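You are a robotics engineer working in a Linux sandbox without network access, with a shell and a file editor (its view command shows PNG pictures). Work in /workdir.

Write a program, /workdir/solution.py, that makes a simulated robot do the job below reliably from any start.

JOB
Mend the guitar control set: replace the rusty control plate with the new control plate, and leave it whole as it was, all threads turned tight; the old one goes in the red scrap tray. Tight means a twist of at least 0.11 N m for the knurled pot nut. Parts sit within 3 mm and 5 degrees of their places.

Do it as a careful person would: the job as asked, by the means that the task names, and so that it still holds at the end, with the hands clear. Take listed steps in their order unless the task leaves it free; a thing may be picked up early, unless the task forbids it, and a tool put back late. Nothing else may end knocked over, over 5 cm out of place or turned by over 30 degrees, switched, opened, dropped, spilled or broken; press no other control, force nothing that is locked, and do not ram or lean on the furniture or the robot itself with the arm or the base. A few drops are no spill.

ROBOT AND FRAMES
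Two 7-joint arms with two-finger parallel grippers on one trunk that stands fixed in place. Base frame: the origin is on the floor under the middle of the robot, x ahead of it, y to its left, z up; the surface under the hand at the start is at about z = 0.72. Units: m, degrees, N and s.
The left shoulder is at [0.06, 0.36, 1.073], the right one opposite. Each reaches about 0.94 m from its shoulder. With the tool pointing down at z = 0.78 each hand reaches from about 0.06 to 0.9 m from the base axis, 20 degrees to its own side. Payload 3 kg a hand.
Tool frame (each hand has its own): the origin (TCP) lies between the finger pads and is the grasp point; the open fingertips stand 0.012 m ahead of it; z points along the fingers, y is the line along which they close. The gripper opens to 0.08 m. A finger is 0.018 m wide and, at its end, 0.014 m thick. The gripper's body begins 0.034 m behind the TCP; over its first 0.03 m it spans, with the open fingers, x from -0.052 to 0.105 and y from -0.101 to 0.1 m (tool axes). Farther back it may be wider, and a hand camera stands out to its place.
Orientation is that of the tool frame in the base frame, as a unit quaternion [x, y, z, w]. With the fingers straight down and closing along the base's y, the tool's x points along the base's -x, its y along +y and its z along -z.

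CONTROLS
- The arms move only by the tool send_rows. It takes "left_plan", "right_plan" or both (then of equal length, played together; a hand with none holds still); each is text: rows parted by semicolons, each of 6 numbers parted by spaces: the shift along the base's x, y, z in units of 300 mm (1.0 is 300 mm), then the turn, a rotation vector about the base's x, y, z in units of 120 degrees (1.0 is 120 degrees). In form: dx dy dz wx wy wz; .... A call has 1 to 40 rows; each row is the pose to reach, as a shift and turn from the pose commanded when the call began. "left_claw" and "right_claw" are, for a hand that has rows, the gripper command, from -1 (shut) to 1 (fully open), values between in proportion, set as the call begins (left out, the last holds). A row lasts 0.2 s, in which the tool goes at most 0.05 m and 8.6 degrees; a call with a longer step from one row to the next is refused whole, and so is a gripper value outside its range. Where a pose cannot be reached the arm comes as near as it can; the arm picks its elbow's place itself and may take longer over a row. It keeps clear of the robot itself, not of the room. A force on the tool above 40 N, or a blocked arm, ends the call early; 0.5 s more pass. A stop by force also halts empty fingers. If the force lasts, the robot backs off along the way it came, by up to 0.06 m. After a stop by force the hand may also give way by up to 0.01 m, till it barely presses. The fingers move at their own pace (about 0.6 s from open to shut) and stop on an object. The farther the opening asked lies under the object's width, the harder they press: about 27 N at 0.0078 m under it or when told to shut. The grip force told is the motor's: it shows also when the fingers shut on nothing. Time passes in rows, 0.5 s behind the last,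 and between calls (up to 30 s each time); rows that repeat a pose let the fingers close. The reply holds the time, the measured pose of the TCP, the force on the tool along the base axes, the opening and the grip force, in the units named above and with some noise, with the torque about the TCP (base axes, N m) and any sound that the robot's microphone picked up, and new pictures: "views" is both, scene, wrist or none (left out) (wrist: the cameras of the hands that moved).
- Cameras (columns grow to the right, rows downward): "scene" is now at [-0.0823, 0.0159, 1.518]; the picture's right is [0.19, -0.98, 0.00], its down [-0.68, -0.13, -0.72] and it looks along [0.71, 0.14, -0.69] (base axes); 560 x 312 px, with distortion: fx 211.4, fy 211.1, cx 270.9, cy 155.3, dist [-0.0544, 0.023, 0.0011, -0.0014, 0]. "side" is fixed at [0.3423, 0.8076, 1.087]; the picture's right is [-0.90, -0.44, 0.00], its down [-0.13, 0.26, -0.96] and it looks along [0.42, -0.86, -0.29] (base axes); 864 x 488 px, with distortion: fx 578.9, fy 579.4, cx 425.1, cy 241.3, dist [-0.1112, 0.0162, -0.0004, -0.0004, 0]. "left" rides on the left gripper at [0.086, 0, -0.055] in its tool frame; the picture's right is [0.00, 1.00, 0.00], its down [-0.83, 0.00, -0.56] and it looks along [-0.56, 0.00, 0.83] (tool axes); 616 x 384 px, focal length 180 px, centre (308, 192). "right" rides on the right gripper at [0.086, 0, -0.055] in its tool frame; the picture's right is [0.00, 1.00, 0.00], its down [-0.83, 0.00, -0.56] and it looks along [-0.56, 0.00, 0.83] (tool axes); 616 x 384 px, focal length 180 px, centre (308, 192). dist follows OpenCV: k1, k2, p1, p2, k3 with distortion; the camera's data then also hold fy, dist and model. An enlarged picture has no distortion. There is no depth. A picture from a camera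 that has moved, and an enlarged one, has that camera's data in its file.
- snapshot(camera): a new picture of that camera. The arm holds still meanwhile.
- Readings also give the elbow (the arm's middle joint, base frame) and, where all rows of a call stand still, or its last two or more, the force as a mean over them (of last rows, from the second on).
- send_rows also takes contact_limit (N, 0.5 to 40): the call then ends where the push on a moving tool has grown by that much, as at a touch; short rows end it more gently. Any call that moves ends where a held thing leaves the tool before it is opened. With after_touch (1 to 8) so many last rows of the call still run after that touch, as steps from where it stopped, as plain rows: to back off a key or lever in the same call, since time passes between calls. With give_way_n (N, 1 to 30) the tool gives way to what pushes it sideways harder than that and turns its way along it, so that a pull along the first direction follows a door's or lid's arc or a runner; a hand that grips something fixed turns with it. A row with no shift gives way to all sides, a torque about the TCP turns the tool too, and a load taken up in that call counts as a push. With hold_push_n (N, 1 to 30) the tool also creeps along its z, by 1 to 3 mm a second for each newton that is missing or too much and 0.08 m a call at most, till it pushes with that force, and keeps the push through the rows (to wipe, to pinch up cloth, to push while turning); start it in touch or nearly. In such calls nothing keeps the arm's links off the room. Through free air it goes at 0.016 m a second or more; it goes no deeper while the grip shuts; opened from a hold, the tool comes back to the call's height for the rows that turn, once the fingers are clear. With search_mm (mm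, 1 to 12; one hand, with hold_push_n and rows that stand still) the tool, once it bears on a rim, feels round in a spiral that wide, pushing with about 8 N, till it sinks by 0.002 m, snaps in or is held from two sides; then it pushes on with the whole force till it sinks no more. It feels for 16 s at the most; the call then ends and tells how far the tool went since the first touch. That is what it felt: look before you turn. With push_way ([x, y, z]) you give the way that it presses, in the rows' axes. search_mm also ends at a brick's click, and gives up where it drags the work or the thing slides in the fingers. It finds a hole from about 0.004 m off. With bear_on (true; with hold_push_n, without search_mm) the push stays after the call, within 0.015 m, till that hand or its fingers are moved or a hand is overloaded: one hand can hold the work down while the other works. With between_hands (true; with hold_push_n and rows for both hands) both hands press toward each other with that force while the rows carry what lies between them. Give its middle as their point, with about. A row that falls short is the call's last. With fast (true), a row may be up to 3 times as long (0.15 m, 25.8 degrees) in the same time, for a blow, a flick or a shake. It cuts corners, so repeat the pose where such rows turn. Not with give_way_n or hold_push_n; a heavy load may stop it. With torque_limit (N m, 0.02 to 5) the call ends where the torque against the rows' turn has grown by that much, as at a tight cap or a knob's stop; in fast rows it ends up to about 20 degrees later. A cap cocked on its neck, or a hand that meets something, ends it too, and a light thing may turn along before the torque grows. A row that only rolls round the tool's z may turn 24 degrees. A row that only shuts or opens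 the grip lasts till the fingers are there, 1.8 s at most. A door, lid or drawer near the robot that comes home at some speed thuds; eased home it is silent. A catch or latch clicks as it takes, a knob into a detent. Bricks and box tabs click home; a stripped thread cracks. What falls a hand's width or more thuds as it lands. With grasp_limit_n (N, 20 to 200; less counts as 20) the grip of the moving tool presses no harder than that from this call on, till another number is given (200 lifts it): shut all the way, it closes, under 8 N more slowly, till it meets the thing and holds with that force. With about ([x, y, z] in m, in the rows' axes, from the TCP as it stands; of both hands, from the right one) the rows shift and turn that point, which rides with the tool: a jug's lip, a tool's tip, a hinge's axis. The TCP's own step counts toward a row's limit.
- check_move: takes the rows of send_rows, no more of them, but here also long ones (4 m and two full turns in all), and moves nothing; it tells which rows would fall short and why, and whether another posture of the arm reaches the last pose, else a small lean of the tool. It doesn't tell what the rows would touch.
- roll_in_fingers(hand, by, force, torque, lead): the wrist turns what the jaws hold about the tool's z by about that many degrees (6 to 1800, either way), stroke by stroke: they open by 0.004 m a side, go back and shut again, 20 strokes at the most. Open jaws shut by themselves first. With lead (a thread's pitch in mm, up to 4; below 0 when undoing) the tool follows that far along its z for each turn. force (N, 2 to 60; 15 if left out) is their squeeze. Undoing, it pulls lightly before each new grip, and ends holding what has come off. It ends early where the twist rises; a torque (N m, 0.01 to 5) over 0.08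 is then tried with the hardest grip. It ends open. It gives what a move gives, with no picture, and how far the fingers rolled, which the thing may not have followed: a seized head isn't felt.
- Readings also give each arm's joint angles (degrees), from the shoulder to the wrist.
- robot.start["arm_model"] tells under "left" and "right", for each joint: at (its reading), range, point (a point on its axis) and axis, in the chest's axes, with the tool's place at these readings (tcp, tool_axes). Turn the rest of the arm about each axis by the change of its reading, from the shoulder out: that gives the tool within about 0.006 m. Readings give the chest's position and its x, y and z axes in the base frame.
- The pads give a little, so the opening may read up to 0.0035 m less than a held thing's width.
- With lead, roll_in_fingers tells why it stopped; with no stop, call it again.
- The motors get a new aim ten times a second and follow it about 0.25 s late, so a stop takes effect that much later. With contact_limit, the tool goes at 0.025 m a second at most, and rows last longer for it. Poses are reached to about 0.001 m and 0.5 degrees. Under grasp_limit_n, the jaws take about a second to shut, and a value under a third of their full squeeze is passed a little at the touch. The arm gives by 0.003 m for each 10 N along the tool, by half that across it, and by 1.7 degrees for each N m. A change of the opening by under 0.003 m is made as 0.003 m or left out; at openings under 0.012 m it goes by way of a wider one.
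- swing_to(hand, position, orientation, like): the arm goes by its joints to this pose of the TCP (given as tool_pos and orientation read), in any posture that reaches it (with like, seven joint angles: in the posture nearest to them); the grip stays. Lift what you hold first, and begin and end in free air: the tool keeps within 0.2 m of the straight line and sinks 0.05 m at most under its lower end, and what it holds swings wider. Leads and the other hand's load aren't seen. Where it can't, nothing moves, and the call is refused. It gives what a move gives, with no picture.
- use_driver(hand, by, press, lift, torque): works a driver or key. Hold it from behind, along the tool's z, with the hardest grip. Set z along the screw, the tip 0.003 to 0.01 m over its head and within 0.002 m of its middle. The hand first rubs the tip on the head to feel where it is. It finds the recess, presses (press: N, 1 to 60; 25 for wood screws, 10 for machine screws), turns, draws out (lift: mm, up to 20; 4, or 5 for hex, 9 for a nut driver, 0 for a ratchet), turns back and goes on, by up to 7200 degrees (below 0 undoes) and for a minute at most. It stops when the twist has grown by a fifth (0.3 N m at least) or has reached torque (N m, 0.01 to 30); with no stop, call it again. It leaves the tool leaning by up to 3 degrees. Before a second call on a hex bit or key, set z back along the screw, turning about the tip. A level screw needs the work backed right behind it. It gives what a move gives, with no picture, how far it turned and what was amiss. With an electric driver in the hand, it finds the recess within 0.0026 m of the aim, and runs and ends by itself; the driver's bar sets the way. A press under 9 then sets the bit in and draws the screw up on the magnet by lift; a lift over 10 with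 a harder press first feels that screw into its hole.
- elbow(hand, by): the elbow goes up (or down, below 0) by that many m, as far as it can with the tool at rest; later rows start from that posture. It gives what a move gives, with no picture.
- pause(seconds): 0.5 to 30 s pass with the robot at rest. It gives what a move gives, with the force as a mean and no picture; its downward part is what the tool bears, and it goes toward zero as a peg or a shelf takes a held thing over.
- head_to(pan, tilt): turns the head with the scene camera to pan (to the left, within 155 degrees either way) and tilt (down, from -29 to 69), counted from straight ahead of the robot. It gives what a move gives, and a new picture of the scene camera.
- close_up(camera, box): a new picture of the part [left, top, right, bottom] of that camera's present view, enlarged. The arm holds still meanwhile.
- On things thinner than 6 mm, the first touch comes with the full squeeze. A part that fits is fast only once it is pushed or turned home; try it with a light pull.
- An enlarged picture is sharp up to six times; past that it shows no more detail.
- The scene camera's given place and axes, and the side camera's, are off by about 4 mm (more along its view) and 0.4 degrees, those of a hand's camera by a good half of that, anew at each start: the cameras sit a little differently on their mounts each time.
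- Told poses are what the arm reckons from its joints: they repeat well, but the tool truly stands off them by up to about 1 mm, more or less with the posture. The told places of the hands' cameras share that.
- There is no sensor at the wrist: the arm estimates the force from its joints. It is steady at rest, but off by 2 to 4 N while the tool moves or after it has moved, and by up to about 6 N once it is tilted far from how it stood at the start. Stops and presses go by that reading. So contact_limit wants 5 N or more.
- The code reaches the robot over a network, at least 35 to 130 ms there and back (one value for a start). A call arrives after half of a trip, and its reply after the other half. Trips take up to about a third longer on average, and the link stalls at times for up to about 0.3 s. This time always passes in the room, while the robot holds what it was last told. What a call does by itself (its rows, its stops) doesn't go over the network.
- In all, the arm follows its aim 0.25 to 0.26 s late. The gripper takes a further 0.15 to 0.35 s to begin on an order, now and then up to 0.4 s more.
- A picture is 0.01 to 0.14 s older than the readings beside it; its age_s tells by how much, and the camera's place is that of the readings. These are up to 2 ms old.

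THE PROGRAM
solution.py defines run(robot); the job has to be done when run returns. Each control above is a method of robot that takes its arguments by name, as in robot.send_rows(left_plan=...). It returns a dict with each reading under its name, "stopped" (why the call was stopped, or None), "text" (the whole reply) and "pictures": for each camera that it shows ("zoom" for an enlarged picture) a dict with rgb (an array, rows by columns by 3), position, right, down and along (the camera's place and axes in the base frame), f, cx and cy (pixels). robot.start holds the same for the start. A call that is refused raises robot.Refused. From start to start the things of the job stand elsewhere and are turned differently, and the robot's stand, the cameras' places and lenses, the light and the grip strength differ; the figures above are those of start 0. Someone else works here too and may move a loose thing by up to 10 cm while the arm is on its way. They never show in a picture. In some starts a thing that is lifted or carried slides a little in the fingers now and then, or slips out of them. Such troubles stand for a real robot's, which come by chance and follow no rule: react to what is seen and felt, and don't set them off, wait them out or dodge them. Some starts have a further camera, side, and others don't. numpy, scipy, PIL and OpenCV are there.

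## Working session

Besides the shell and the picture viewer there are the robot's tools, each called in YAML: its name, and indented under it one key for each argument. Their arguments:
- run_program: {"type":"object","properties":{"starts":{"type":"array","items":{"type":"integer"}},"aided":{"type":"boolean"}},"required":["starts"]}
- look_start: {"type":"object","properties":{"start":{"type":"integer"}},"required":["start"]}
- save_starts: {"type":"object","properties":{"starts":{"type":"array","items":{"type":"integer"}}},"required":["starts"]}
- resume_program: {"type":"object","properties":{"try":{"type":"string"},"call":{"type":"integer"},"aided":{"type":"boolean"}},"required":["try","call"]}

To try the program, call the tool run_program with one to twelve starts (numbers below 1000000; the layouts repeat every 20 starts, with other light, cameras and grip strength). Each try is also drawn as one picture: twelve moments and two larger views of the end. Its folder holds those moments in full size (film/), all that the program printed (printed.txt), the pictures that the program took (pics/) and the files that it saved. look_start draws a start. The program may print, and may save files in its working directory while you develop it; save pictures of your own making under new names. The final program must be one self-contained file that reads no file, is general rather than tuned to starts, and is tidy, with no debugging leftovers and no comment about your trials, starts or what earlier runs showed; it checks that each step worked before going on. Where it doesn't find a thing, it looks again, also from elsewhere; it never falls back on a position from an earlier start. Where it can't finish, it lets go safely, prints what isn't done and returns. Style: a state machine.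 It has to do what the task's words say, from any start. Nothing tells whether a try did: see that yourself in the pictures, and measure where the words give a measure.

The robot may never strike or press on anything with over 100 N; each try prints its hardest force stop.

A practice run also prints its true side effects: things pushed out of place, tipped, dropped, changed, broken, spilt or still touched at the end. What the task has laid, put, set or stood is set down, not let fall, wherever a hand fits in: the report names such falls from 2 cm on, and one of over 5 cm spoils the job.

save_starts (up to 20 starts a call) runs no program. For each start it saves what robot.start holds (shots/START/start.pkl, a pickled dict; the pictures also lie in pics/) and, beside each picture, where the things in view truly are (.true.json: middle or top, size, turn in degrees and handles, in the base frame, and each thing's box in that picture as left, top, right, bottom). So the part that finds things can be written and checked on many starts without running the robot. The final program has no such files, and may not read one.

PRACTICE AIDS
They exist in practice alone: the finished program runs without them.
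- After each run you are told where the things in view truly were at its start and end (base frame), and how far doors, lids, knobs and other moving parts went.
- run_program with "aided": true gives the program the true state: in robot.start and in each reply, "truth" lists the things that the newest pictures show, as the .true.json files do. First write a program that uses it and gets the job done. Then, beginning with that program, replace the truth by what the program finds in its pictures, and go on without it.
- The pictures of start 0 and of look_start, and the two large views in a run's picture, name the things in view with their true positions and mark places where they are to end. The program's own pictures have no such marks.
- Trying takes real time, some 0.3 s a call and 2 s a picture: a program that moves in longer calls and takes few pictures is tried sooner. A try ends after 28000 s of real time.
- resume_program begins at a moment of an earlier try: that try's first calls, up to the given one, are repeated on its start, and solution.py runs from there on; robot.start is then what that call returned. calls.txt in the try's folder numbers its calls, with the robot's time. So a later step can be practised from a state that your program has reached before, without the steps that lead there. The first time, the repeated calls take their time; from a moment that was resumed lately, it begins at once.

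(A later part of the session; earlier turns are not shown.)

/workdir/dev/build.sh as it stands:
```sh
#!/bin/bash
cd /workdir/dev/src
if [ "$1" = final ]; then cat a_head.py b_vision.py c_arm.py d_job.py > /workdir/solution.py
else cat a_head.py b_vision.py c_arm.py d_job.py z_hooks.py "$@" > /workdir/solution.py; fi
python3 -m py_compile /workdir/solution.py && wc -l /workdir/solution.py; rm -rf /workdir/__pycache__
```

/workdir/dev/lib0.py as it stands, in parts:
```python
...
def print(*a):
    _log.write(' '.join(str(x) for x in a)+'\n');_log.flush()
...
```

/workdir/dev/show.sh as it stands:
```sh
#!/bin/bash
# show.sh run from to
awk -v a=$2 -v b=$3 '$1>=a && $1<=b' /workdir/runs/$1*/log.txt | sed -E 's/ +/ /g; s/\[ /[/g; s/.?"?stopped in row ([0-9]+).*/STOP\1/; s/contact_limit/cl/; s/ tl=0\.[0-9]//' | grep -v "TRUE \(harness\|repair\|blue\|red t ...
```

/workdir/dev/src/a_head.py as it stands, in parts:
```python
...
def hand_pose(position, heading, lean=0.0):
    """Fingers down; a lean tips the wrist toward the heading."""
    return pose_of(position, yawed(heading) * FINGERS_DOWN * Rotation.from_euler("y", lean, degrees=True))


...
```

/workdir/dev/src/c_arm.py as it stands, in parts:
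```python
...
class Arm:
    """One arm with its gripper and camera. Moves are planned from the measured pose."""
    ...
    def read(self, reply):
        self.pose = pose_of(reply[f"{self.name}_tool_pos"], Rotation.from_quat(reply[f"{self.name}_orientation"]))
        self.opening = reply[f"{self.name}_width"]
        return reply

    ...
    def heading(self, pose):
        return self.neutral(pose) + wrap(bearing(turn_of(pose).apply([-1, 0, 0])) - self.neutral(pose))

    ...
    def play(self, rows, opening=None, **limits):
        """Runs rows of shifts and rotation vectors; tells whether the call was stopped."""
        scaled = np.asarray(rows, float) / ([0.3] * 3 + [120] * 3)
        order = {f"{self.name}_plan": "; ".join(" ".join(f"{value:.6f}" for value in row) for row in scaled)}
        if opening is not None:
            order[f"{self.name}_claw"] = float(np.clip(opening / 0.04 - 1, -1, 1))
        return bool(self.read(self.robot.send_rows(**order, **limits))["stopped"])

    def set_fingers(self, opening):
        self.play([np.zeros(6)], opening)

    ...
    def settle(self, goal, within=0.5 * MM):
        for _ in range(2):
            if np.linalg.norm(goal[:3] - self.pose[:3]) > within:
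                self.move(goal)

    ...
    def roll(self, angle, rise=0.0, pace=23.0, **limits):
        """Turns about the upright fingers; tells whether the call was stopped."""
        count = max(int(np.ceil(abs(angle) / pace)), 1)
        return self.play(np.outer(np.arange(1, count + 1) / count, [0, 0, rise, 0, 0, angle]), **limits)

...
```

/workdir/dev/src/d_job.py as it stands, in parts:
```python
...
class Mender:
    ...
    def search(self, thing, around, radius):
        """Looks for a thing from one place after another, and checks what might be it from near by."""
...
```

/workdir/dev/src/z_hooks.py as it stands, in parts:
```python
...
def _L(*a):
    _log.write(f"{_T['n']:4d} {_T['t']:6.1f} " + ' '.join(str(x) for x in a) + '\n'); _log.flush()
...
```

```bash
cd /workdir/runs; cat > /workdir/dev/slips.py <<'E'
import sys,re,glob
for d in sorted(glob.glob('/workdir/runs/'+sys.argv[1]+'*')):
    w0=None;st='';out=[];gs=[]
    for l in open(d+'/log.txt'):
        if '==' in l: st=l.split('==')[1].strip()
        m=re.search(r' w=([\d.]+) g=([\d.]+)',l)
        if not m: continue
        w,g=float(m[1]),float(m[2])
        if g>10 and w>5: gs.append(g)
        if ' o=' in l: w0=w if g>10 else None; continue
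        if w0 and abs(w-w0)>0.35: out.append(f"   {l.split()[0]} {st} {w0}->{w} "+re.sub(r' +',' ',l.split('->')[0][14:]));w0=w
    print(d.split('/')[-1],'grip',sorted(gs)[len(gs)//2] if gs else '');print('\n'.join(out))
E
python3 /workdir/dev/slips.py 019; S=/workdir/dev/show.sh; $S 019_start1 150 153;  $S 019_start1 220 222; $S 019_start1 288 300 | grep -v -- "->"; $S 019_start1 368 372 | grep -v -- "->"
```

```text
019_start0 grip 27.0
   79 undo_nut outer nut 14.6->14.0  l 12 [ 0. 0. 0.6 0. 0. 270. ] 
019_start1 grip 35.0
   72 pull_knob middle knob 18.7->18.0  r 5 [-67.8 17.3 0. -0. 0. 0.6] 
   168 undo_nut middle nut 14.6->13.9  r 12 [ 0. 0. 0.6 0. 0. 270. ] 
019_start10 grip 35.0
   173 undo_nut middle nut 14.5->13.9  r 12 [ 0. 0. 0.6 0. 0. 270. ] 
019_start11 grip 37.0

019_start3 grip 24.0
   91 undo_nut outer nut 14.4->14.0  r 12 [ 0. 0. 0.6 0. 0. 270. ] 
   165 undo_nut middle nut 14.4->14.0  r 12 [ 0. 0. 0.6 0. 0. 270. ] 
019_start5 grip 42.0
   86 undo_nut outer nut 14.8->14.4  r 12 [ 0. 0. 0.6 0. 0. 270. ] 
   124 undo_nut outer nut 14.1->13.7  r 9 [-16.6 -3.1 -0.1 -0. -0.1 -55.4] 
019_start6 grip 23.0
   90 undo_nut outer nut 14.3->13.9  r 12 [ 0. 0. 0.6 0. 0. 270. ] 
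   176 undo_nut middle nut 14.3->13.9  r 12 [ 0. 0. 0.6 0. 0. 270. ] 
019_start7 grip 31.9
   76 undo_nut outer nut 14.6->14.0  l 12 [ 0. 0. 0.6 0. 0. 270. ] 
019_start8 grip 

019_start9 grip 43.9
   368 tighten_nut middle nut 14.5->14.0  r 9 [ 0. 0. -9. 0. 0. 0.] {'contact_limit': 6} 
   454 push_knob middle knob 18.6->17.7  r 5 [ 67.5 -43.4 2.6 -0.1 -0.2 -0.2] 
 150 258.6 r 20 [0. 0. -20. 0. 0. 0.] {'cl': 5} -> [565.3 -121. 732.7] h=0.2 w=13.9 g=34.9 F=[-1.3, -1.2, 1.9] Mz=-0.06 STOP18
 151 259.8 r 1 [0. 0. 0. 0. 0. 0.] o=24 -> [565.3 -121. 732.7] h=0.2 w=24.8 g=0.2 F=[-1.3, -1.0, 1.8] Mz=-0.06 
 152 261.2 r 4 [0. 0. 35. 0. 0. 0.] -> [564.8 -121.4 767.5] h=0.1 w=24.8 g=0.1 F=[1.0, -0.2, 0.1] Mz=-0.15 
 153 261.2 TRUE knurled pot nut [0.566, -0.122, 0.723] -22.0 0
 153 261.2 TRUE knurled control knob [0.617, -0.138, 0.739] -90.0 0
 153 261.2 fit NUT [153] q=0.71 [565. -121.1 719.5 0. 0. 151.4] d [-0.4 -0.2 0. 0. 0. 0. ] 
 153 261.2 == undo_nut middle nut
 153 261.2 - free_spot middle nut
 150 255.9 r 1 [0. 0. 0. 0. 0. 0.] o=0 -> [684.7 16.3 786.5] h=-49.8 w=14.8 g=35.5 F=[-2.2, 0.2, 0.6] Mz=0.06 
 151 258.9 r 12 [0. 0. 0.6 0. 0. 270. ] -> [683.6 16.3 786.9] h=220.5 w=14.8 g=34.9 F=[-6.3, -2.1, 1.1] Mz=0.15 
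 152 259.9 r 1 [0. 0. 0. 0. 0. 0.] o=24 -> [684.7 16.4 787.2] h=220.2 w=24.6 g=0.1 F=[-0.7, 0.3, -0.2] Mz=0.11 
 153 263.0 r 12 [0. 0. 0. 0. 0. -270.1] -> [684.9 15.9 787.2] h=-50.3 w=24.6 g=0.0 F=[-0.8, -0.3, 0.4] Mz=0.0 
 150 251.2 r 3 [0.5 0.1 -4.9 0.1 -0.1 0.1] -> [635.3 -34.7 821. ] h=-0.3 w=24.9 g=0.1 F=[-0.7, -0.9, -0.3] Mz=0.07 
 151 251.2 fit HOLDER [151] q=0.85 [634.6 -30.5 729. 0. 0. -90.4] d [-0.1 0. 0. 0. 0. -0.2] 
 152 252.6 r 3 [-0.8 0.2 0. 0.1 -0.1 -0. ] -> [634.5 -34.3 820.7] h=-0.0 w=24.9 g=0.2 F=[-0.4, -2.1, -0.6] Mz=0.03 
 153 255.0 r 9 [0. -0.2 -32.2 -0.2 0.2 -0.4] {'cl': 9} -> [634.3 -34.7 788.4] h=-0.5 w=24.9 g=0.1 F=[-0.9, -1.3, -0.1] Mz=0.07 
 220 377.1 r 1 [0. 0. 0. 0. 0. 0.] o=24 -> [609.5 5.7 742.4] h=-0.3 w=24.8 g=0.0 F=[1.3, -0.2, 2.8] Mz=-0.21 
 221 378.5 r 4 [0. 0. 35. 0. 0. 0.] -> [608.5 5.9 777.7] h=-0.3 w=24.8 g=0.0 F=[1.3, -1.2, -1.8] Mz=-0.36 
 222 378.5 TRUE knurled pot nut [0.609, 0.004, 0.732] 67.0 0
 222 378.5 fit NUT [222] q=0.61 [608.2 5.6 729. 0. 0. 147.1] d [-1.2 -0. 0. 0. 0. 0. ] 
 222 378.5 == scrap_plate rusty plate
 220 384.0 r 20 [0. 0. -20. 0. 0. 0.] {'cl': 5} -> [693. -177.6 745.5] h=0.7 w=32.5 g=34.8 F=[-0.7, 0.5, 0.0] Mz=0.21 STOP4
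 221 385.0 r 1 [0. 0. 0. 0. 0. 0.] o=43 -> [693. -177.6 745.5] h=0.2 w=42.6 g=0.1 F=[-1.2, 0.4, 0.2] Mz=0.18 
 222 386.5 r 4 [0. 0. 35. 0. 0. 0.] -> [692.9 -177.4 780. ] h=0.2 w=42.6 g=0.0 F=[-0.8, -1.2, 0.2] Mz=-0.01 
 220 375.6 r 14 [6.4 -195.9 3.8 0.4 0.4 -89.6] -> [640.5 -231.3 830.2] h=-0.3 w=32.8 g=36.9 F=[-0.4, -0.7, -1.6] Mz=0.16 
 221 375.6 TRUE rusty control plate [0.645, -0.231, 0.824] 180.0 0
 221 375.6 fit TRAY [221] q=0.53 [645.1 -230.8 729. 0. 0. -0.2] d [-0. -0. 0. 0. 0. 0.] 
 221 375.6 - set_down 
 222 376.9 r 3 [0.4 0.4 -4.2 0.1 -0.2 0.1] -> [641.1 -230.1 825.6] h=-0.3 w=32.8 g=37.3 F=[0.1, -1.2, -1.9] Mz=0.2 
 290 487.5 TRUE new control plate [0.685, -0.08, 0.771] -90.0 0
 290 487.5 TRUE knurled pot nut [0.545, -0.073, 0.723] -24.0 0
 290 487.5 fit NUT [290] q=0.06 [565.2 -120.9 719.5 0. 0. 151.4] d [0.2 0.3 0. 0. 0. 0. ] 
 290 487.5 - search outer nut 
 293 490.7 cand [293] ['0.97 [609.1 6.3 729. 0. ]', '0.87 [540.5 -73.5 729. 0. ]', '0.80 [610.5 -136.5 729. 0. ]']
 297 496.7 fit NUT [295, 297] q=0.66 [608.8 5.5 729. 0. 0. 0. ] d [-0.3 -0.8 0. 0. 0. 0. ] 
 300 501.7 fit NUT [300] q=0.60 [608. 5.5 729. 0. 0. 0. ] d [-0.8 0. 0. 0. 0. 0. ] 
 369 622.3 TRUE new control plate [0.685, -0.08, 0.771] -89.0 0
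 369 622.3 TRUE knurled pot nut [0.685, -0.138, 0.776] -177.0 0
 369 622.3 fit NUT [369] q=0.05 [608.2 5.8 729. 0. 0. 147.1] d [-0.1 0.2 0. 0. 0. 0. ] 
 369 622.3 - search middle nut 
 372 625.5 cand [372] ['0.95 [542.4 -68.6 729. 0. ]', '0.67 [613.1 -131.6 729. 0. ]', '0.64 [612.4 -61.6 729. 0. ]']
```

```bash
cd /workdir/runs; for s in 0 1 3 5 6 7 9 10 11; do echo "#### $s"; a=$(grep "== scrap_plate" 019_start$s/log.txt | awk '{print $1}'); b=$(grep "== tighten_nut outer" 019_start$s/log.txt | awk '{print $1}'); /workdir/dev/show.sh 019_start$s $a $b 150 | grep -E "hold_push|STOP|search|TRUE new|cand" | cut -c1-140; done
```

```text
#### 0
 228 384.5 l 20 [0. 0. -20. 0. 0. 0.] {'cl': 5} -> [742.8 -77.8 746.1] h=-181.4 tl=7.9 w=32.8 g=26.5 F=[0.8, 0.1, 1.2] Mz=-0.03 STOP4
 247 413.0 TRUE new control plate [0.696, 0.315, 0.759] -90.0 1
 250 416.6 TRUE new control plate [0.735, 0.12, 0.821] -90.0 1
 252 418.0 TRUE new control plate [0.735, 0.121, 0.801] -90.0 1
 257 428.9 l 16 [0. 0. -16. 0. 0. 0.] {'cl': 5} -> [735.4 117.1 776.8] h=-89.4 tl=1.0 w=32.9 g=27.1 F=[-0.3, -0.1, 2.4] Mz=0.13 STOP15
 258 428.9 TRUE new control plate [0.735, 0.121, 0.771] -90.0 0
#### 1
 237 403.6 r 20 [0. 0. -20. 0. 0. 0.] {'cl': 5} -> [692.7 -278.8 745.5] h=0.2 w=32.8 g=35.0 F=[1.1, 2.4, 1.2] Mz=-0.17 STOP4
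 269 455.1 TRUE new control plate [0.646, 0.115, 0.76] -90.0 1
 272 458.7 TRUE new control plate [0.685, -0.08, 0.822] -90.0 1
 274 460.0 TRUE new control plate [0.685, -0.081, 0.801] -89.0 1
 281 473.2 l 16 [0. 0. -16. 0. 0. 0.] {'cl': 5} -> [684.2 -82.1 775. ] h=-89.4 tl=1.3 w=32.4 g=34.7 F=[0.8, -0.2, -0.1] Mz=0.03 STOP14
 282 473.2 TRUE new control plate [0.685, -0.08, 0.771] -90.0 1
 251 434.8 TRUE new control plate [0.644, 0.214, 0.759] -90.0 0
 254 438.6 TRUE new control plate [0.684, 0.022, 0.821] -90.0 0
 256 440.1 TRUE new control plate [0.684, 0.022, 0.801] -90.0 0
 263 453.9 l 16 [0. 0. -16. 0. 0. 0.] {'cl': 5} -> [684. 16.7 777.6] h=-90.4 w=32.8 g=35.1 F=[-1.3, -1.7, -1.3] Mz=0.15 STOP16
 264 453.9 TRUE new control plate [0.684, 0.021, 0.771] -90.0 0
 276 476.1 r 8 [0. 0. -8. 0. 0. 0.] {'cl': 5} -> [564.8 -21.4 732.6] h=-0.3 w=28.7 g=0.1 F=[-0.8, -0.2, -0.4] Mz=0.07 STOP7
 225 382.1 r 20 [0. 0. -20. 0. 0. 0.] {'cl': 5} -> [641.7 -231.5 745.7] h=-0.3 w=32.8 g=37.0 F=[-0.7, -2.4, 0.0] Mz=0.19 STOP5
 255 430.2 TRUE new control plate [0.595, 0.165, 0.759] -90.0 1
 258 433.7 TRUE new control plate [0.635, -0.031, 0.822] -90.0 1
 260 435.0 TRUE new control plate [0.633, -0.03, 0.801] -90.0 1
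 266 446.9 l 16 [0. 0. -16. 0. 0. 0.] {'cl': 5} -> [634.1 -34.1 777.2] h=-90.2 w=32.8 g=36.4 F=[0.1, 1.8, 1.1] Mz=0.04 STOP15
 267 446.9 TRUE new control plate [0.634, -0.03, 0.771] -90.0 1
 275 460.8 TRUE new control plate [0.634, -0.03, 0.771] -90.0 0
 277 465.7 r 8 [0. 0. -8. 0. 0. 0.] {'cl': 5} -> [514.2 -72.4 732.6] h=0.0 w=28.1 g=0.0 F=[-1.5, -2.1, -0.4] Mz=-0.03 STOP7
#### 3
 232 388.0 r 20 [0. 0. -20. 0. 0. 0.] {'cl': 5} -> [740.6 -230.8 745.3] h=-0.6 w=33.1 g=23.7 F=[2.6, -2.8, 1.1] Mz=0.07 STOP4
 263 436.6 TRUE new control plate [0.695, 0.164, 0.759] -90.0 0
 266 440.1 TRUE new control plate [0.733, -0.029, 0.822] -90.0 1
 269 442.5 TRUE new control plate [0.735, -0.03, 0.801] -90.0 0
 277 455.6 TRUE new control plate [0.735, -0.031, 0.771] -90.0 0
#### 5
 211 366.9 r 20 [0. 0. -20. 0. 0. 0.] {'cl': 5} -> [591.1 -180.3 745.2] h=0.1 w=32.6 g=42.2 F=[-1.0, 0.4, -0.4] Mz=-0.08 STOP6
 242 416.1 TRUE new control plate [0.546, 0.215, 0.759] -90.0 0
 245 419.9 TRUE new control plate [0.585, 0.018, 0.821] -90.0 1
 247 421.3 TRUE new control plate [0.584, 0.019, 0.801] -91.0 0
 250 429.9 l 16 [0. 0. -16. 0. 0. 0.] {'cl': 5} -> [584.9 14.2 777.5] h=-91.1 w=32.6 g=42.6 F=[0.2, 0.5, 1.4] Mz=0.15 STOP16
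 251 429.9 TRUE new control plate [0.585, 0.019, 0.771] -91.0 0
#### 6
 214 357.8 r 20 [0. 0. -20. 0. 0. 0.] {'cl': 5} -> [740.9 -179.7 744.7] h=0.0 w=32.6 g=23.0 F=[-0.2, -0.3, -1.5] Mz=-0.06 STOP6
 244 405.0 TRUE new control plate [0.695, 0.215, 0.759] -90.0 0
 247 408.4 TRUE new control plate [0.734, 0.02, 0.822] -90.0 1
 249 409.7 TRUE new control plate [0.735, 0.02, 0.801] -90.0 0
 252 418.3 l 16 [0. 0. -16. 0. 0. 0.] {'cl': 5} -> [734.8 15.7 778.8] h=-89.8 w=32.6 g=23.1 F=[-0.8, -0.1, -1.1] Mz=0.1 STOP16
 253 418.3 TRUE new control plate [0.735, 0.02, 0.771] -90.0 0
#### 7
 236 396.6 r 20 [0. 0. -20. 0. 0. 0.] {'cl': 5} -> [741.7 -127.6 746.3] h=-0.0 tl=6.1 w=32.8 g=31.8 F=[-0.1, 0.0, -1.2] Mz=0.08 STOP5
 255 423.9 TRUE new control plate [0.695, 0.266, 0.759] -90.0 0
 258 427.4 TRUE new control plate [0.736, 0.069, 0.822] -90.0 1
 260 428.7 TRUE new control plate [0.735, 0.07, 0.802] -90.0 0
 267 442.0 l 16 [0. 0. -16. 0. 0. 0.] {'cl': 5} -> [734.9 65. 777.7] h=-89.7 w=32.8 g=31.7 F=[1.1, 1.7, 0.4] Mz=-0.04 STOP16
 268 442.0 TRUE new control plate [0.735, 0.069, 0.771] -90.0 0
#### 9
 229 392.7 r 20 [0. 0. -20. 0. 0. 0.] {'cl': 5} -> [591.2 -229.1 745.3] h=-0.2 w=32.7 g=44.0 F=[2.5, -0.5, -1.6] Mz=0.0 STOP4
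 259 441.3 TRUE new control plate [0.545, 0.165, 0.759] -90.0 0
 262 444.8 TRUE new control plate [0.585, -0.031, 0.82] -90.0 0
 264 446.2 TRUE new control plate [0.584, -0.031, 0.801] -91.0 1
 268 455.6 l 16 [0. 0. -16. 0. 0. 0.] {'cl': 5} -> [584.8 -34.3 777.6] h=-90.4 w=32.7 g=44.2 F=[0.5, 1.0, 0.9] Mz=-0.08 STOP14
 269 455.6 TRUE new control plate [0.585, -0.031, 0.771] -90.0 0
#### 10
 220 384.0 r 20 [0. 0. -20. 0. 0. 0.] {'cl': 5} -> [693. -177.6 745.5] h=0.7 w=32.5 g=34.8 F=[-0.7, 0.5, 0.0] Mz=0.21 STOP4
 251 434.8 TRUE new control plate [0.644, 0.214, 0.759] -90.0 0
 254 438.6 TRUE new control plate [0.684, 0.022, 0.821] -90.0 0
 256 440.1 TRUE new control plate [0.684, 0.022, 0.801] -90.0 0
 263 453.9 l 16 [0. 0. -16. 0. 0. 0.] {'cl': 5} -> [684. 16.7 777.6] h=-90.4 w=32.8 g=35.1 F=[-1.3, -1.7, -1.3] Mz=0.15 STOP16
 264 453.9 TRUE new control plate [0.684, 0.021, 0.771] -90.0 0
#### 11
 225 382.1 r 20 [0. 0. -20. 0. 0. 0.] {'cl': 5} -> [641.7 -231.5 745.7] h=-0.3 w=32.8 g=37.0 F=[-0.7, -2.4, 0.0] Mz=0.19 STOP5
 255 430.2 TRUE new control plate [0.595, 0.165, 0.759] -90.0 1
 258 433.7 TRUE new control plate [0.635, -0.031, 0.822] -90.0 1
 260 435.0 TRUE new control plate [0.633, -0.03, 0.801] -90.0 1
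 266 446.9 l 16 [0. 0. -16. 0. 0. 0.] {'cl': 5} -> [634.1 -34.1 777.2] h=-90.2 w=32.8 g=36.4 F=[0.1, 1.8, 1.1] Mz=0.04 STOP15
 267 446.9 TRUE new control plate [0.634, -0.03, 0.771] -90.0 1
```

```bash
cd /workdir/runs; sed -i 's#/workdir/runs/$1\*/log.txt#/workdir/runs/$1/log.txt#' ../dev/show.sh; for s in 0 1 3 5 6 7 9 10 11; do echo "S$s: $(grep -E 'torque_limit|== tighten' 019_start$s/log.txt | sed -E 's/.*== tighten.*/ ||/; s/^ *([0-9]+).*-> \[.* ([0-9.]+) *\] h=([-0-9.]+).* w=([0-9.]+).*Mz=([-0-9.]+) *(..stopped in row ([0-9]+))?.*/\1:h\3,w\4,M\5,r\7/' | tr '\n' ' ')"; done; ../dev/show.sh 019_start6 398 407
```

```text
S0:  || 323:h12.2,w13.9,M0.11,r 330:h49.2,w13.9,M0.09,r3  || 396:h52.4,w14.0,M0.02,r4 
S1:  || 362:h205.2,w13.9,M-0.04,r3  || 
S3:  || 347:h189.1,w14.0,M-0.16,r8  || 
S5:  || 320:h175.2,w13.7,M-0.03,r 327:h209.7,w13.7,M-0.09,r4  || 
S6:  || 322:h169.8,w13.9,M-0.06,r 328:h201.8,w13.9,M-0.14,r4  || 398:h173.1,w13.9,M-0.13,r 405:h211.2,w13.9,M-0.21,r4 
S7:  || 337:h8.7,w14.0,M-0.25,r 344:h51.3,w14.0,M-0.07,r2  || 412:h12.5,w14.0,M-0.05,r 419:h45.2,w14.0,M-0.13,r5 
S9:  || 341:h171.3,w13.8,M0.11,r 348:h212.6,w13.8,M0.03,r3  || 409:h175.6,w13.8,M-0.05,r 416:h185.8,w13.8,M-0.07,r11 
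S10:  || 335:h171.7,w13.9,M0.03,r 342:h190.4,w13.9,M0.11,r9  || 414:h175.4,w13.9,M0.06,r 419:h204.0,w13.9,M0.02,r5 
S11:  || 337:h169.2,w13.9,M0.01,r 344:h206.1,w13.9,M-0.03,r3  || 408:h214.7,w13.9,M0.08,r3 
 398 669.6 r 12 [0. 0. 0. 0. 0. -45.] {'torque_limit': 0.14} -> [734.1 16.4 784.7] h=173.1 w=13.9 g=23.0 F=[-0.2, -0.3, -1.1] Mz=-0.13 
 399 672.1 r 10 [0. 0. -0.6 0. 0. -224.9] -> [733.7 16.5 784.3] h=-51.7 w=13.9 g=22.8 F=[-0.4, -0.3, -2.0] Mz=-0.09 
 400 673.3 r 1 [0. 0. 0. 0. 0. 0.] o=24 -> [733.7 16.6 784.3] h=-51.7 w=24.1 g=0.0 F=[0.0, 0.3, -2.2] Mz=-0.06 
 401 676.6 r 12 [0. 0. 0. 0. 0. 269.9] -> [734.1 17.3 784.3] h=218.2 w=24.1 g=0.2 F=[-0.9, -1.0, -1.7] Mz=-0.13 
 402 677.7 r 3 [-0.1 -0.9 0.9 0. 0.3 0. ] -> [733.9 15.9 785.4] h=218.0 w=24.1 g=0.0 F=[-1.7, -1.2, -1.3] Mz=-0.05 
 403 678.9 r 3 [0.1 0.5 -0.2 0.1 -0.3 0.2] -> [734.4 16. 785.1] h=218.0 w=24.1 g=0.0 F=[-1.6, -0.6, -1.6] Mz=-0.15 
 404 680.1 r 1 [0. 0. 0. 0. 0. 0.] o=0 -> [734.4 16.5 785.4] h=218.1 w=13.9 g=23.2 F=[-1.0, 0.7, -1.3] Mz=-0.1 
 405 681.3 r 12 [0. 0. 0. 0. 0. -45.] {'torque_limit': 0.14} -> [734.4 16.4 785.4] h=211.2 w=13.9 g=23.3 F=[-1.1, 1.1, -2.3] Mz=-0.21 [STOP4
 406 682.5 r 1 [0. 0. 0. 0. 0. 0.] o=24 -> [734.4 16.4 785.4] h=211.2 w=24.1 g=0.0 F=[-1.4, 0.9, -2.3] Mz=-0.19 
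 407 683.8 r 4 [0. 0. 40. 0. 0. 0.] -> [734.6 16.3 825.1] h=211.2 w=24.1 g=0.0 F=[-0.6, 0.3, -2.3] Mz=-0.06 
 407 683.8 == push_knob outer knob
 407 683.8 - pick_round outer knob
```

```bash
cd /workdir/dev; cat > src/x2.py <<'E'

def _run(robot):
    A=Arm(robot,'right');h0=A.heading(A.pose);p0=A.pose.copy()
    def tr():
        r=robot.close_up(camera='right',box=[200,150,416,300]);_L('   NUTS',[(t['centre'],t['yaw']) for t in r['truth'] if 'nut' in t['name']])
    def back(h): A.set_fingers(.024);A.roll(h-A.heading(A.pose));A.settle(hand_pose(p0[:3],h))
    tr()
    for T in (.14,.18,.22,.28,.4):
        A.set_fingers(0);A.roll(-60,0,4,torque_limit=T);_L(_T['r']['text'][-330:].replace('\n',' | '));back(h0);tr()
    r=robot.roll_in_fingers(hand='right',by=-90,torque=.13,lead=.8);A.read(r);_L(r['text'][-500:].replace('\n',' | '));back(h0);tr()
    r=robot.roll_in_fingers(hand='right',by=-90,torque=.2,lead=.8);A.read(r);_L(r['text'][-500:].replace('\n',' | '));back(h0-60);tr()
    for T in (.05,.07,.09,.11,.13):
        A.roll(40,0,4,torque_limit=T);A.roll(-40,0,4,torque_limit=T);back(h0-60)
    for T in (.06,.09,.12,.15):
        A.set_fingers(0);A.roll(40,0,2,torque_limit=T);back(h0-60);tr()
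E
./build.sh x2.py
```

```text
999 /workdir/solution.py
```

resume_program:
  try: "019_start6"
  call: 406
  aided: true

```text
start 6: the program ran to its end; ended at 824 s after 87 calls; force stops 0; side effects: none; picture: runs/020_start6/film.png
truly, at the start (base frame, m): new control plate middle [0.695, 0.215, 0.739], turned -90.0 degrees; knurled pot nut middle [0.735, 0.016, 0.775], turned -90.0 degrees; knurled control knob middle [0.735, 0.016, 0.79], turned -90.0 degrees; knurled pot nut middle [0.735, -0.038, 0.775], turned -90.0 degrees; knurled control knob middle [0.735, -0.038, 0.79], turned -90.0 degrees; rusty control plate middle [0.735, 0.02, 0.771], turned -90.0 degrees; scrap tray top [0.745, -0.18, 0.733], turned -90.0 degrees; red scrap tray middle [0.745, -0.18, 0.74], turned -90.0 degrees; harness holder middle [0.735, 0.02, 0.761], turned -90.0 degrees; repair parts board middle [0.745, 0.02, 0.729], turned -90.0 degrees; blue flannel middle [0.88, -0.401, 0.737], its own corners [[0.85, -0.328, 0.721], [0.806, -0.429, 0.722], [0.903, -0.497, 0.727], [0.954, -0.321, 0.723]], 30% lying open
truly, at the end (base frame, m): new control plate middle [0.735, 0.02, 0.771], turned -90.0 degrees; knurled pot nut middle [0.735, 0.016, 0.775], turned -96.0 degrees; knurled control knob middle [0.667, 0.073, 0.739], turned -90.0 degrees; knurled pot nut middle [0.734, -0.038, 0.775], turned -90.0 degrees; knurled control knob middle [0.667, -0.001, 0.739], turned -90.0 degrees; rusty control plate middle [0.745, -0.18, 0.734], turned 180.0 degrees; scrap tray top [0.745, -0.18, 0.733], turned -90.0 degrees; harness holder middle [0.735, 0.02, 0.761], turned -91.0 degrees; repair parts board middle [0.745, 0.02, 0.729], turned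 -90.0 degrees; red scrap tray middle [0.745, -0.18, 0.74], turned -90.0 degrees; repair leaflet middle [0.993, 0.019, 0.853], turned -98.0 degrees; blue flannel middle [0.88, -0.401, 0.737], its own corners [[0.85, -0.328, 0.721], [0.806, -0.429, 0.722], [0.903, -0.497, 0.727], [0.954, -0.321, 0.723]], 30% lying open
calls 87 t 823.4 cpu 0
```

```bash
cd /workdir/runs; grep -vE "TRUE|o=24|r 3 \[|r [0-9] \[[^{]*$" 020_start6/log.txt | sed -E 's/ +/ /g; s/\[ /[/g; s/.?"?.stopped in row ([0-9]+) .*/STOP\1/; s/^(.{12}).*chest axes[^|]*/\1/' | cut -c1-420
```

```text
 1 682.5 NUTS [([0.735, 0.016, 0.775], -81.0), ([0.734, -0.038, 0.775], -91.0)]
 3 684.7 r 15 [0. 0. 0. 0. 0. -60.] {'torque_limit': 0.14} -> [734.4 16.5 785.4] h=208.8 tl=0.4 w=13.9 g=23.2 F=[-1.0, 0.5, -1.7] Mz=-0.01 STOP2
 3 684.7 [0.| head pan, tilt: [9.0, 47.5] STOP2
 6 686.6 NUTS [([0.735, 0.016, 0.775], -84.0), ([0.734, -0.038, 0.775], -91.0)]
 8 689.4 r 15 [0. 0. 0. 0. 0. -60.] {'torque_limit': 0.18} -> [734.6 16.5 785.4] h=199.2 tl=0.4 w=13.9 g=23.2 F=[-0.5, 0.6, -2.6] Mz=-0.21 STOP4
 8 689.4 0.3| head pan, tilt: [9.0, 47.5] STOP4
 11 691.1 NUTS [([0.735, 0.016, 0.775], -92.0), ([0.734, -0.038, 0.775], -91.0)]
 13 697.1 r 15 [0. 0. 0. 0. 0. -60.] {'torque_limit': 0.22} -> [734.6 16.1 785.3] h=151.0 tl=0.3 w=14.3 g=22.6 F=[-1.2, -0.1, -1.3] Mz=-0.08 
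 13 697.1 .0| head pan, tilt: [9.0, 47.5]
 16 699.5 NUTS [([0.735, 0.016, 0.775], -102.0), ([0.734, -0.038, 0.775], -91.0)]
 18 705.3 r 15 [0. 0. 0. 0. 0. -60.] {'torque_limit': 0.28} -> [734.6 16. 785.5] h=151.4 tl=0.3 w=14.3 g=23.1 F=[-0.5, -2.8, -1.7] Mz=-0.14 
 18 705.3 ig| head pan, tilt: [9.0, 47.5]
 23 710.0 NUTS [([0.735, 0.015, 0.775], -102.0), ([0.734, -0.039, 0.775], -91.0)]
 25 715.6 r 15 [0. 0. 0. 0. 0. -60.] {'torque_limit': 0.4} -> [733.7 16.4 785.1] h=151.2 tl=0.1 w=14.3 g=23.0 F=[-0.8, -1.3, -2.8] Mz=-0.08 
 25 715.6 .0| head pan, tilt: [9.0, 47.5]
 30 720.1 NUTS [([0.735, 0.016, 0.775], -103.0), ([0.734, -0.038, 0.775], -91.0)]
 31 742.8 to| head pan, tilt: [9.0, 47.5] | fingers rolled: -90.0 | strokes: 2
 34 744.5 NUTS [([0.735, 0.016, 0.775], -102.0), ([0.734, -0.038, 0.775], -91.0)]
 35 766.3 gh| head pan, tilt: [9.0, 47.5] | fingers rolled: -90.0 | strokes: 2
 40 770.5 NUTS [([0.735, 0.016, 0.775], -100.0), ([0.734, -0.038, 0.775], -90.0)]
 41 771.8 r 10 [0. 0. 0. 0. 0. 40.] {'torque_limit': 0.05} -> [734.3 17.3 785.2] h=160.5 tl=0.1 w=24.8 g=0.0 F=[0.6, 0.0, -1.9] Mz=-0.13 STOP4
 42 772.9 r 10 [0. 0. 0. 0. 0. -40.] {'torque_limit': 0.05} -> [734.2 17.5 784.8] h=157.2 tl=0.2 w=24.8 g=0.1 F=[0.9, 0.5, -1.9] Mz=-0.19 STOP3
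 47 778.6 r 10 [0. 0. 0. 0. 0. 40.] {'torque_limit': 0.07} -> [734.1 15.9 784.9] h=166.1 tl=0.0 w=24.8 g=0.1 F=[-1.2, 0.8, -1.5] Mz=-0.07 STOP5
 48 781.1 r 10 [0. 0. 0. 0. 0. -40.] {'torque_limit': 0.07} -> [733.9 16.4 784.7] h=125.7 tl=0.2 w=24.8 g=0.0 F=[-0.3, 1.0, -1.0] Mz=-0.05 
 53 787.3 r 10 [0. 0. 0. 0. 0. 40.] {'torque_limit': 0.09} -> [734.2 16.5 786. ] h=172.0 tl=0.4 w=24.8 g=0.0 F=[0.1, 1.1, -1.7] Mz=-0.16 STOP6
 54 788.1 r 10 [0. 0. 0. 0. 0. -40.] {'torque_limit': 0.09} -> [734.2 16.5 785.9] h=170.9 tl=0.4 w=24.8 g=0.0 F=[-1.0, 0.8, -1.6] Mz=-0.15 STOP2
 57 793.1 r 10 [0. 0. 0. 0. 0. 40.] {'torque_limit': 0.11} -> [734.4 16.5 785.2] h=191.0 tl=0.5 w=24.8 g=0.0 F=[-1.6, -0.5, -1.4] Mz=-0.06 
 58 795.7 r 10 [0. 0. 0. 0. 0. -40.] {'torque_limit': 0.11} -> [733.8 16.6 785.8] h=150.9 tl=0.4 w=24.8 g=0.0 F=[-0.4, 1.6, -1.5] Mz=-0.14 
 62 801.4 r 10 [0. 0. 0. 0. 0. 40.] {'torque_limit': 0.13} -> [734.6 16.6 785.5] h=191.6 tl=0.0 w=24.8 g=0.0 F=[1.3, 0.9, -1.7] Mz=-0.11 
 63 803.0 r 10 [0. 0. 0. 0. 0. -40.] {'torque_limit': 0.13} -> [734.3 16.4 785.1] h=180.6 tl=0.1 w=24.8 g=0.0 F=[-0.7, 0.8, -1.8] Mz=-0.03 STOP4
 69 809.1 r 20 [0. 0. 0. 0. 0. 40.] {'torque_limit': 0.06} -> [734.2 16.1 785.4] h=151.4 tl=0.5 w=14.3 g=22.9 F=[-0.8, 0.7, -1.8] Mz=-0.07 STOP2
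 72 810.8 NUTS [([0.735, 0.016, 0.775], -99.0), ([0.734, -0.038, 0.775], -90.0)]
 74 813.0 r 20 [0. 0. 0. 0. 0. 40.] {'torque_limit': 0.09} -> [734.2 16.1 785.4] h=151.8 tl=0.5 w=13.9 g=22.7 F=[0.0, 1.5, -2.9] Mz=-0.11 STOP2
 77 815.0 NUTS [([0.735, 0.016, 0.775], -97.0), ([0.734, -0.038, 0.775], -90.0)]
 79 817.2 r 20 [0. 0. 0. 0. 0. 40.] {'torque_limit': 0.12} -> [734.2 16.1 785.5] h=152.0 tl=0.5 w=13.9 g=22.7 F=[-1.0, 0.8, -2.8] Mz=-0.21 STOP2
 82 819.1 NUTS [([0.735, 0.016, 0.775], -96.0), ([0.734, -0.038, 0.775], -90.0)]
 84 821.4 r 20 [0. 0. 0. 0. 0. 40.] {'torque_limit': 0.15} -> [734.2 16.1 785.6] h=152.6 tl=0.5 w=13.9 g=22.9 F=[-2.2, 0.1, -1.7] Mz=0.02 STOP3
 87 823.4 NUTS [([0.735, 0.016, 0.775], -96.0), ([0.734, -0.038, 0.775], -90.0)]
```

```bash
cd /workdir/runs; grep -E "^ +(31|35) " 020_start6/log.txt | cut -c1-900; grep -E "^ +(3|4|8|9|13|14|18|19|25|26) " 020_start6/log.txt | grep -- "->" | cut -c1-330; cat 020_start6/calls.txt | sed -n 430,445p | cut -c1-250; grep -rh "roll_in" */calls.txt | grep -v "^$" | sort | uniq | head
```

```text
  31  742.8 tool_pos: [0.7339, 0.0166, 0.7857] | right_orientation: [1.0, 0.01, 0.003, -0.001] | right_force: [-0.3, -0.2, -1.9] | right_mean force: [-0.39, -0.27, -1.81] | right_moment: [0.05, -0.05, -0.05] | right_width: 0.0248 | right_grip_force: 0.2 | right_joint angles: [14.5, 66.5, 24.9, 60.1, -27.0, 58.3, -141.3] | right_elbow: [0.3609, -0.2459, 1.1301] | chest position: [0.0001, -0.0001, 1.073] | chest axes: [[1.0, 0.0, 0.0], [0.0, 1.0, 0.0], [0.0, 0.0, 1.0]] | head pan, tilt: [9.0, 47.5] | fingers rolled: -90.0 | strokes: 2
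  35  766.3 ght_tool_pos: [0.7337, 0.0164, 0.7858] | right_orientation: [1.0, 0.013, 0.0, -0.003] | right_force: [-0.3, 1.6, -2.2] | right_mean force: [-0.52, 1.32, -2.08] | right_moment: [-0.15, -0.19, -0.05] | right_width: 0.0248 | right_grip_force: 0.1 | right_joint angles: [14.6, 66.5, 24.7, 60.0, -26.4, 58.3, -142.0] | right_elbow: [0.3609, -0.2461, 1.13] | chest position: [0.0001, -0.0001, 1.073] | chest axes: [[1.0, 0.0, 0.0], [0.0, 1.0, 0.0], [0.0, 0.0, 1.0]] | head pan, tilt: [9.0, 47.5] | fingers rolled: -90.0 | strokes: 2
   3  684.7     r 15 [  0.   0.   0.   0.   0. -60.]  {'torque_limit': 0.14} -> [734.4  16.5 785.4] h=208.8 tl=0.4 w=13.9 g=23.2 F=[-1.0, 0.5, -1.7] Mz=-0.01 ['stopped in row 2 (right hand): the torque grew by the amount asked; the commanded pose is now the measured one']
   4  685.9     r 1 [0. 0. 0. 0. 0. 0.] o=24  -> [734.5  16.5 785.4] h=208.8 tl=0.4 w=24.1 g=0.1 F=[-0.8, 0.4, -2.0] Mz=0.0 
   8  689.4     r 15 [  0.   0.   0.   0.   0. -60.]  {'torque_limit': 0.18} -> [734.6  16.5 785.4] h=199.2 tl=0.4 w=13.9 g=23.2 F=[-0.5, 0.6, -2.6] Mz=-0.21 ['stopped in row 4 (right hand): the torque grew by the amount asked; the commanded pose is now the measured one']
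   9  690.3     r 1 [0. 0. 0. 0. 0. 0.] o=24  -> [734.7  16.5 785.5] h=199.2 tl=0.4 w=24.1 g=0.1 F=[0.0, 0.8, -2.9] Mz=-0.17 
  13  697.1     r 15 [  0.   0.   0.   0.   0. -60.]  {'torque_limit': 0.22} -> [734.6  16.1 785.3] h=151.0 tl=0.3 w=14.3 g=22.6 F=[-1.2, -0.1, -1.3] Mz=-0.08 
  14  698.3     r 1 [0. 0. 0. 0. 0. 0.] o=24  -> [734.6  16.1 785.3] h=151.0 tl=0.3 w=24.1 g=0.0 F=[-1.2, 0.2, -1.2] Mz=-0.06 
  18  705.3     r 15 [  0.   0.   0.   0.   0. -60.]  {'torque_limit': 0.28} -> [734.6  16.  785.5] h=151.4 tl=0.3 w=14.3 g=23.1 F=[-0.5, -2.8, -1.7] Mz=-0.14 
  19  706.5     r 1 [0. 0. 0. 0. 0. 0.] o=24  -> [734.6  16.8 785.8] h=151.4 tl=0.3 w=24.1 g=0.1 F=[0.4, -0.2, -1.0] Mz=-0.07 
  25  715.6     r 15 [  0.   0.   0.   0.   0. -60.]  {'torque_limit': 0.4} -> [733.7  16.4 785.1] h=151.2 tl=0.1 w=14.3 g=23.0 F=[-0.8, -1.3, -2.8] Mz=-0.08 
  26  716.6     r 1 [0. 0. 0. 0. 0. 0.] o=24  -> [734.   16.6 785.4] h=151.2 tl=0.1 w=24.1 g=0.1 F=[-0.7, 0.0, -3.1] Mz=-0.07 
430 711.2 s send_rows
431 715.6 s send_rows
432 716.6 s send_rows
433 717.8 s send_rows
434 718.9 s send_rows
435 720.1 s send_rows
436 720.2 s close_up
437 742.8 s roll_in_fingers
438 743.5 s send_rows
439 744.5 s send_rows
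440 744.6 s close_up
441 766.3 s roll_in_fingers
442 767.0 s send_rows
443 768.1 s send_rows
444 769.3 s send_rows
445 770.5 s send_rows
26 88.5 s roll_in_fingers
29 147.5 s roll_in_fingers
32 206.3 s roll_in_fingers
437 742.8 s roll_in_fingers
441 766.3 s roll_in_fingers
87 139.9 s roll_in_fingers
89 169.7 s roll_in_fingers
91 199.4 s roll_in_fingers
```

```bash
cd /workdir/dev; ./show.sh 019_start9 84 95 120; cat > src/x2.py <<'E'

def _run(robot):
    A=Arm(robot,'right');h0=A.heading(A.pose);p0=A.pose.copy()
    def tr(tag=''):
        r=robot.close_up(camera='right',box=[200,150,416,300]);_L('   NUTS',tag,[(t['centre'],t['yaw']) for t in r['truth'] if 'nut' in t['name']][-1])
    def back(h): A.set_fingers(.024);A.roll(h-A.heading(A.pose));A.settle(hand_pose(p0[:3],h))
    back(60);tr()
    def tight(F):
        A.play([np.zeros(6)]*2,0,grasp_limit_n=F);A.roll(-90,0,6);g=_T['r']['right_grip_force'];back(60);tr(f'F={F} g={g}')
    for F in (20,24,28,32,36,40,50): tight(F)
    A.set_fingers(0);A.roll(120,0,10);back(60);tr('undone')
    for F in (20,20,24,28,32,36,40,50): tight(F)
    for T in (.34,.30,.26,.22,.34,.30,.26,.22,.18):
        A.set_fingers(0);A.roll(-60,0,4,torque_limit=T);back(60)
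    tr()
E
./build.sh x2.py
```

```text
 84 140.0 r 3 [0.1 0.1 -6.2 -0.1 -0.2 -0.1] -> [584.7 -88.9 820.2] h=0.0 w=24.6 g=0.1 F=[2.4, -0.3, -0.6] Mz=0.22 
 85 140.0 fit HOLDER [85] q=0.83 [585.1 -30.1 729. 0. 0. -90.1] d [0.3 0.5 0. 0. 0. -0. ] 
 86 141.4 r 3 [0.3 0.8 0. -0.1 -0.2 -0.1] -> [585.7 -88. 820.1] h=-0.5 w=24.6 g=0.1 F=[2.5, -0.2, -0.6] Mz=0.19 
 87 142.6 r 3 [-0.7 -0.1 0.1 0. 0.2 0.3] -> [584.9 -87.8 820.1] h=0.0 w=24.6 g=0.1 F=[3.1, 0.0, -1.4] Mz=0.13 
 88 145.1 r 9 [0.1 -0.3 -31.6 0. 0.3 -0.1] {'cl': 9} -> [584.4 -88.6 788.4] h=0.0 w=24.6 g=0.1 F=[1.8, -1.0, -1.1] Mz=0.
 89 146.9 r 9 [0. 0. -9. 0. 0. 0.] {'cl': 5} -> [584.9 -88.3 784.7] h=0.0 w=24.6 g=0.1 F=[2.1, -0.6, -1.3] Mz=0.15 STOP6
 90 147.7 r 1 [0. 0. 1.5 0. 0. 0. ] -> [584.8 -88.4 786.3] h=0.0 w=24.6 g=0.0 F=[1.9, -1.1, -1.9] Mz=0.07 
 91 148.9 r 3 [0. 0. 0. 0. 0. -53.6] -> [585.2 -88.6 786.1] h=-54.4 w=24.6 g=0.1 F=[0.8, -0.5, -0.3] Mz=0.09 
 92 150.1 r 3 [-0.2 0.5 -0.6 -0.4 -0.2 0.8] -> [584.9 -88.2 786. ] h=-52.9 w=24.6 g=0.0 F=[1.0, -0.7, -0.7] Mz=-0.01 
 93 151.3 r 3 [0.1 0.1 -0.5 0.2 -0.4 -0.7] -> [584.9 -87.4 785. ] h=-53.7 w=24.6 g=0.1 F=[0.1, -0.1, -1.4] Mz=0.09 
 94 152.6 r 1 [0. 0. 0. 0. 0. 0.] o=0 -> [584.7 -87.5 784.9] h=-53.7 w=14.5 g=44.3 F=[-0.5, -0.6, -1.3] Mz=0.11 
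 95 155.6 r 12 [0. 0. 0.6 0. 0. 270. ] -> [584.5 -87.4 785.7] h=216.4 w=14.5 g=43.8 F=[-1.6, -0.6, 0.3] Mz=0.0 
999 /workdir/solution.py
```

resume_program:
  try: "019_start9"
  call: 92
  aided: true

```text
start 9: the program ran to its end; ended at 369 s after 146 calls; force stops 0; side effects: none; picture: runs/021_start9/film.png
truly, at the start (base frame, m): new control plate middle [0.545, 0.165, 0.739], turned -90.0 degrees; knurled pot nut middle [0.585, -0.034, 0.775], turned -90.0 degrees; knurled control knob middle [0.585, -0.034, 0.79], turned -90.0 degrees; knurled pot nut middle [0.585, -0.088, 0.775], turned -90.0 degrees; knurled control knob middle [0.585, -0.088, 0.79], turned -90.0 degrees; rusty control plate middle [0.585, -0.03, 0.771], turned -90.0 degrees; scrap tray top [0.595, -0.23, 0.733], turned -90.0 degrees; red scrap tray middle [0.595, -0.23, 0.74], turned -90.0 degrees; harness holder middle [0.585, -0.03, 0.761], turned -90.0 degrees; repair parts board middle [0.595, -0.03, 0.729], turned -90.0 degrees; blue flannel middle [0.73, -0.451, 0.737], its own corners [[0.7, -0.378, 0.721], [0.656, -0.478, 0.722], [0.753, -0.547, 0.727], [0.804, -0.371, 0.723]], 30% lying open; repair leaflet middle [0.828, -0.04, 0.853], turned -88.0 degrees
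truly, at the end (base frame, m): new control plate middle [0.545, 0.165, 0.739], turned -90.0 degrees; knurled pot nut middle [0.585, -0.034, 0.775], turned -90.0 degrees; knurled control knob middle [0.517, 0.01, 0.739], turned -90.0 degrees; knurled pot nut middle [0.585, -0.088, 0.775], turned -137.0 degrees; knurled control knob middle [0.517, -0.062, 0.739], turned -90.0 degrees; rusty control plate middle [0.585, -0.03, 0.771], turned -90.0 degrees; scrap tray top [0.595, -0.23, 0.733], turned -90.0 degrees; harness holder middle [0.585, -0.03, 0.761], turned -90.0 degrees; repair parts board middle [0.595, -0.03, 0.729], turned -90.0 degrees; red scrap tray middle [0.595, -0.23, 0.74], turned -90.0 degrees; repair leaflet middle [0.828, -0.04, 0.853], turned -88.0 degrees; blue flannel middle [0.73, -0.451, 0.737], its own corners [[0.7, -0.378, 0.721], [0.656, -0.478, 0.722], [0.753, -0.547, 0.727], [0.804, -0.371, 0.723]], 30% lying open
calls 146 t 369.3 cpu 1
```

```bash
cd /workdir/dev; ./show.sh 021_start9 0 999 | grep -E "NUTS|torque|heard|Trace|Error"
```

```text
 5 155.1 NUTS ([0.585, -0.088, 0.775], -90.0)
 10 163.3 NUTS F=20 g=17.8 ([0.585, -0.088, 0.775], -108.0)
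 17 173.7 NUTS F=24 g=22.9 ([0.585, -0.088, 0.775], -112.0)
 24 184.2 NUTS F=28 g=28.1 ([0.585, -0.088, 0.775], -117.0)
 31 195.2 NUTS F=32 g=25.7 ([0.584, -0.088, 0.775], -117.0)
 38 205.9 NUTS F=36 g=31.9 ([0.585, -0.088, 0.775], -120.0)
 45 215.9 NUTS F=40 g=43.6 ([0.585, -0.088, 0.775], -132.0)
 52 226.2 NUTS F=50 g=44.0 ([0.585, -0.088, 0.775], -133.0)
 57 233.5 NUTS undone ([0.585, -0.088, 0.776], -26.0)
 64 244.0 NUTS F=20 g=18.2 ([0.585, -0.088, 0.775], -97.0)
 70 253.8 NUTS F=20 g=19.0 ([0.584, -0.088, 0.775], -109.0)
 75 262.6 NUTS F=24 g=24.1 ([0.584, -0.088, 0.775], -114.0)
 80 270.7 NUTS F=28 g=27.5 ([0.584, -0.088, 0.775], -115.0)
 86 280.6 NUTS F=32 g=25.8 ([0.584, -0.088, 0.775], -116.0)
 91 288.7 NUTS F=36 g=31.8 ([0.585, -0.088, 0.775], -120.0)
 96 296.5 NUTS F=40 g=44.1 ([0.585, -0.088, 0.775], -132.0)
 103 306.6 NUTS F=50 g=43.6 ([0.585, -0.088, 0.775], -133.0)
 105 311.5 r 15 [0. 0. 0. 0. 0. -60.] {'torque_limit': 0.34} -> [585.2 -88.2 786.1] h=21.9 w=13.8 g=43.7 F=[-0.9, -1.3, -1.7] Mz=0.05 [STOP11
 111 322.2 r 15 [0. 0. 0. 0. 0. -60.] {'torque_limit': 0.3} -> [585.3 -88.5 785.6] h=0.3 w=14.7 g=44.4 F=[-0.3, -1.1, -3.0] Mz=0.12 
 116 330.9 r 15 [0. 0. 0. 0. 0. -60.] {'torque_limit': 0.26} -> [584.4 -88.4 785.8] h=19.6 w=13.8 g=43.6 F=[1.5, 1.2, -1.1] Mz=0.05 [STOP12
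 122 337.9 r 15 [0. 0. 0. 0. 0. -60.] {'torque_limit': 0.22} -> [584.7 -88.4 785.4] h=59.1 w=14.0 g=43.7 F=[0.8, -0.8, -1.8] Mz=0.03 [STOP2
 126 346.0 r 15 [0. 0. 0. 0. 0. -60.] {'torque_limit': 0.34} -> [584.9 -88.4 785.3] h=0.0 w=14.7 g=43.6 F=[1.9, 0.3, -3.6] Mz=0.29 
 131 351.8 r 15 [0. 0. 0. 0. 0. -60.] {'torque_limit': 0.3} -> [584.6 -88.4 785.9] h=59.3 w=14.0 g=44.3 F=[-0.7, -0.9, -1.5] Mz=0.11 [STOP2
 135 359.2 r 15 [0. 0. 0. 0. 0. -60.] {'torque_limit': 0.26} -> [584.8 -88.4 785.8] h=16.0 w=14.0 g=43.7 F=[-0.2, -2.0, 1.7] Mz=-0.01 [STOP13
 139 363.5 r 15 [0. 0. 0. 0. 0. -60.] {'torque_limit': 0.22} -> [585. -88.1 785.8] h=59.7 w=14.0 g=44.3 F=[0.9, -0.5, -0.6] Mz=0.11 [STOP2
 143 367.5 r 15 [0. 0. 0. 0. 0. -60.] {'torque_limit': 0.18} -> [585. -88. 785.8] h=60.3 w=14.0 g=44.9 F=[-0.2, -1.0, -2.1] Mz=0.14 [STOP2
 146 369.3 NUTS ([0.585, -0.088, 0.775], -137.0)
```

```bash
cd /workdir/dev; cat > src/x2.py <<'E'

def _run(robot):
    A=Arm(robot,'right');h0=A.heading(A.pose);p0=A.pose.copy()
    def tr(tag=''):
        r=robot.close_up(camera='right',box=[200,150,416,300]);_L('   NUTS',tag,[(t['centre'],t['yaw']) for t in r['truth'] if 'nut' in t['name']][0])
    def back(h): A.set_fingers(.024);A.roll(h-A.heading(A.pose));A.settle(hand_pose(p0[:3],h))
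    back(200);tr()
    for i in range(2): A.set_fingers(0);A.roll(-240,0,23);back(200);tr('quick')
    for i in range(2): A.set_fingers(0);A.roll(-120,0,5);back(200);tr('slow')
    A.set_fingers(0);A.roll(-240,0,12);back(200);tr('mid')
    A.set_fingers(0);A.roll(-240,0,60,fast=True);back(200);tr('fast')
    for k in range(20):
        A.roll(200-3*k-A.heading(A.pose));A.set_fingers(0);m0=_T['r']['right_moment'][2];w0=A.opening;A.roll(-10,0,5);m1=_T['r']['right_moment'][2];w=A.opening;h=A.heading(A.pose);A.set_fingers(.024);m2=_T['r']['right_moment'][2]
        _L('  NUTS static',f'{h:.0f} w {w0*1000:.1f} {w*1000:.1f} M {m0} {m1} {m2} d={m1-m2:.2f}')
    back(200);tr()
E
./build.sh x2.py
```

```text
999 /workdir/solution.py
```

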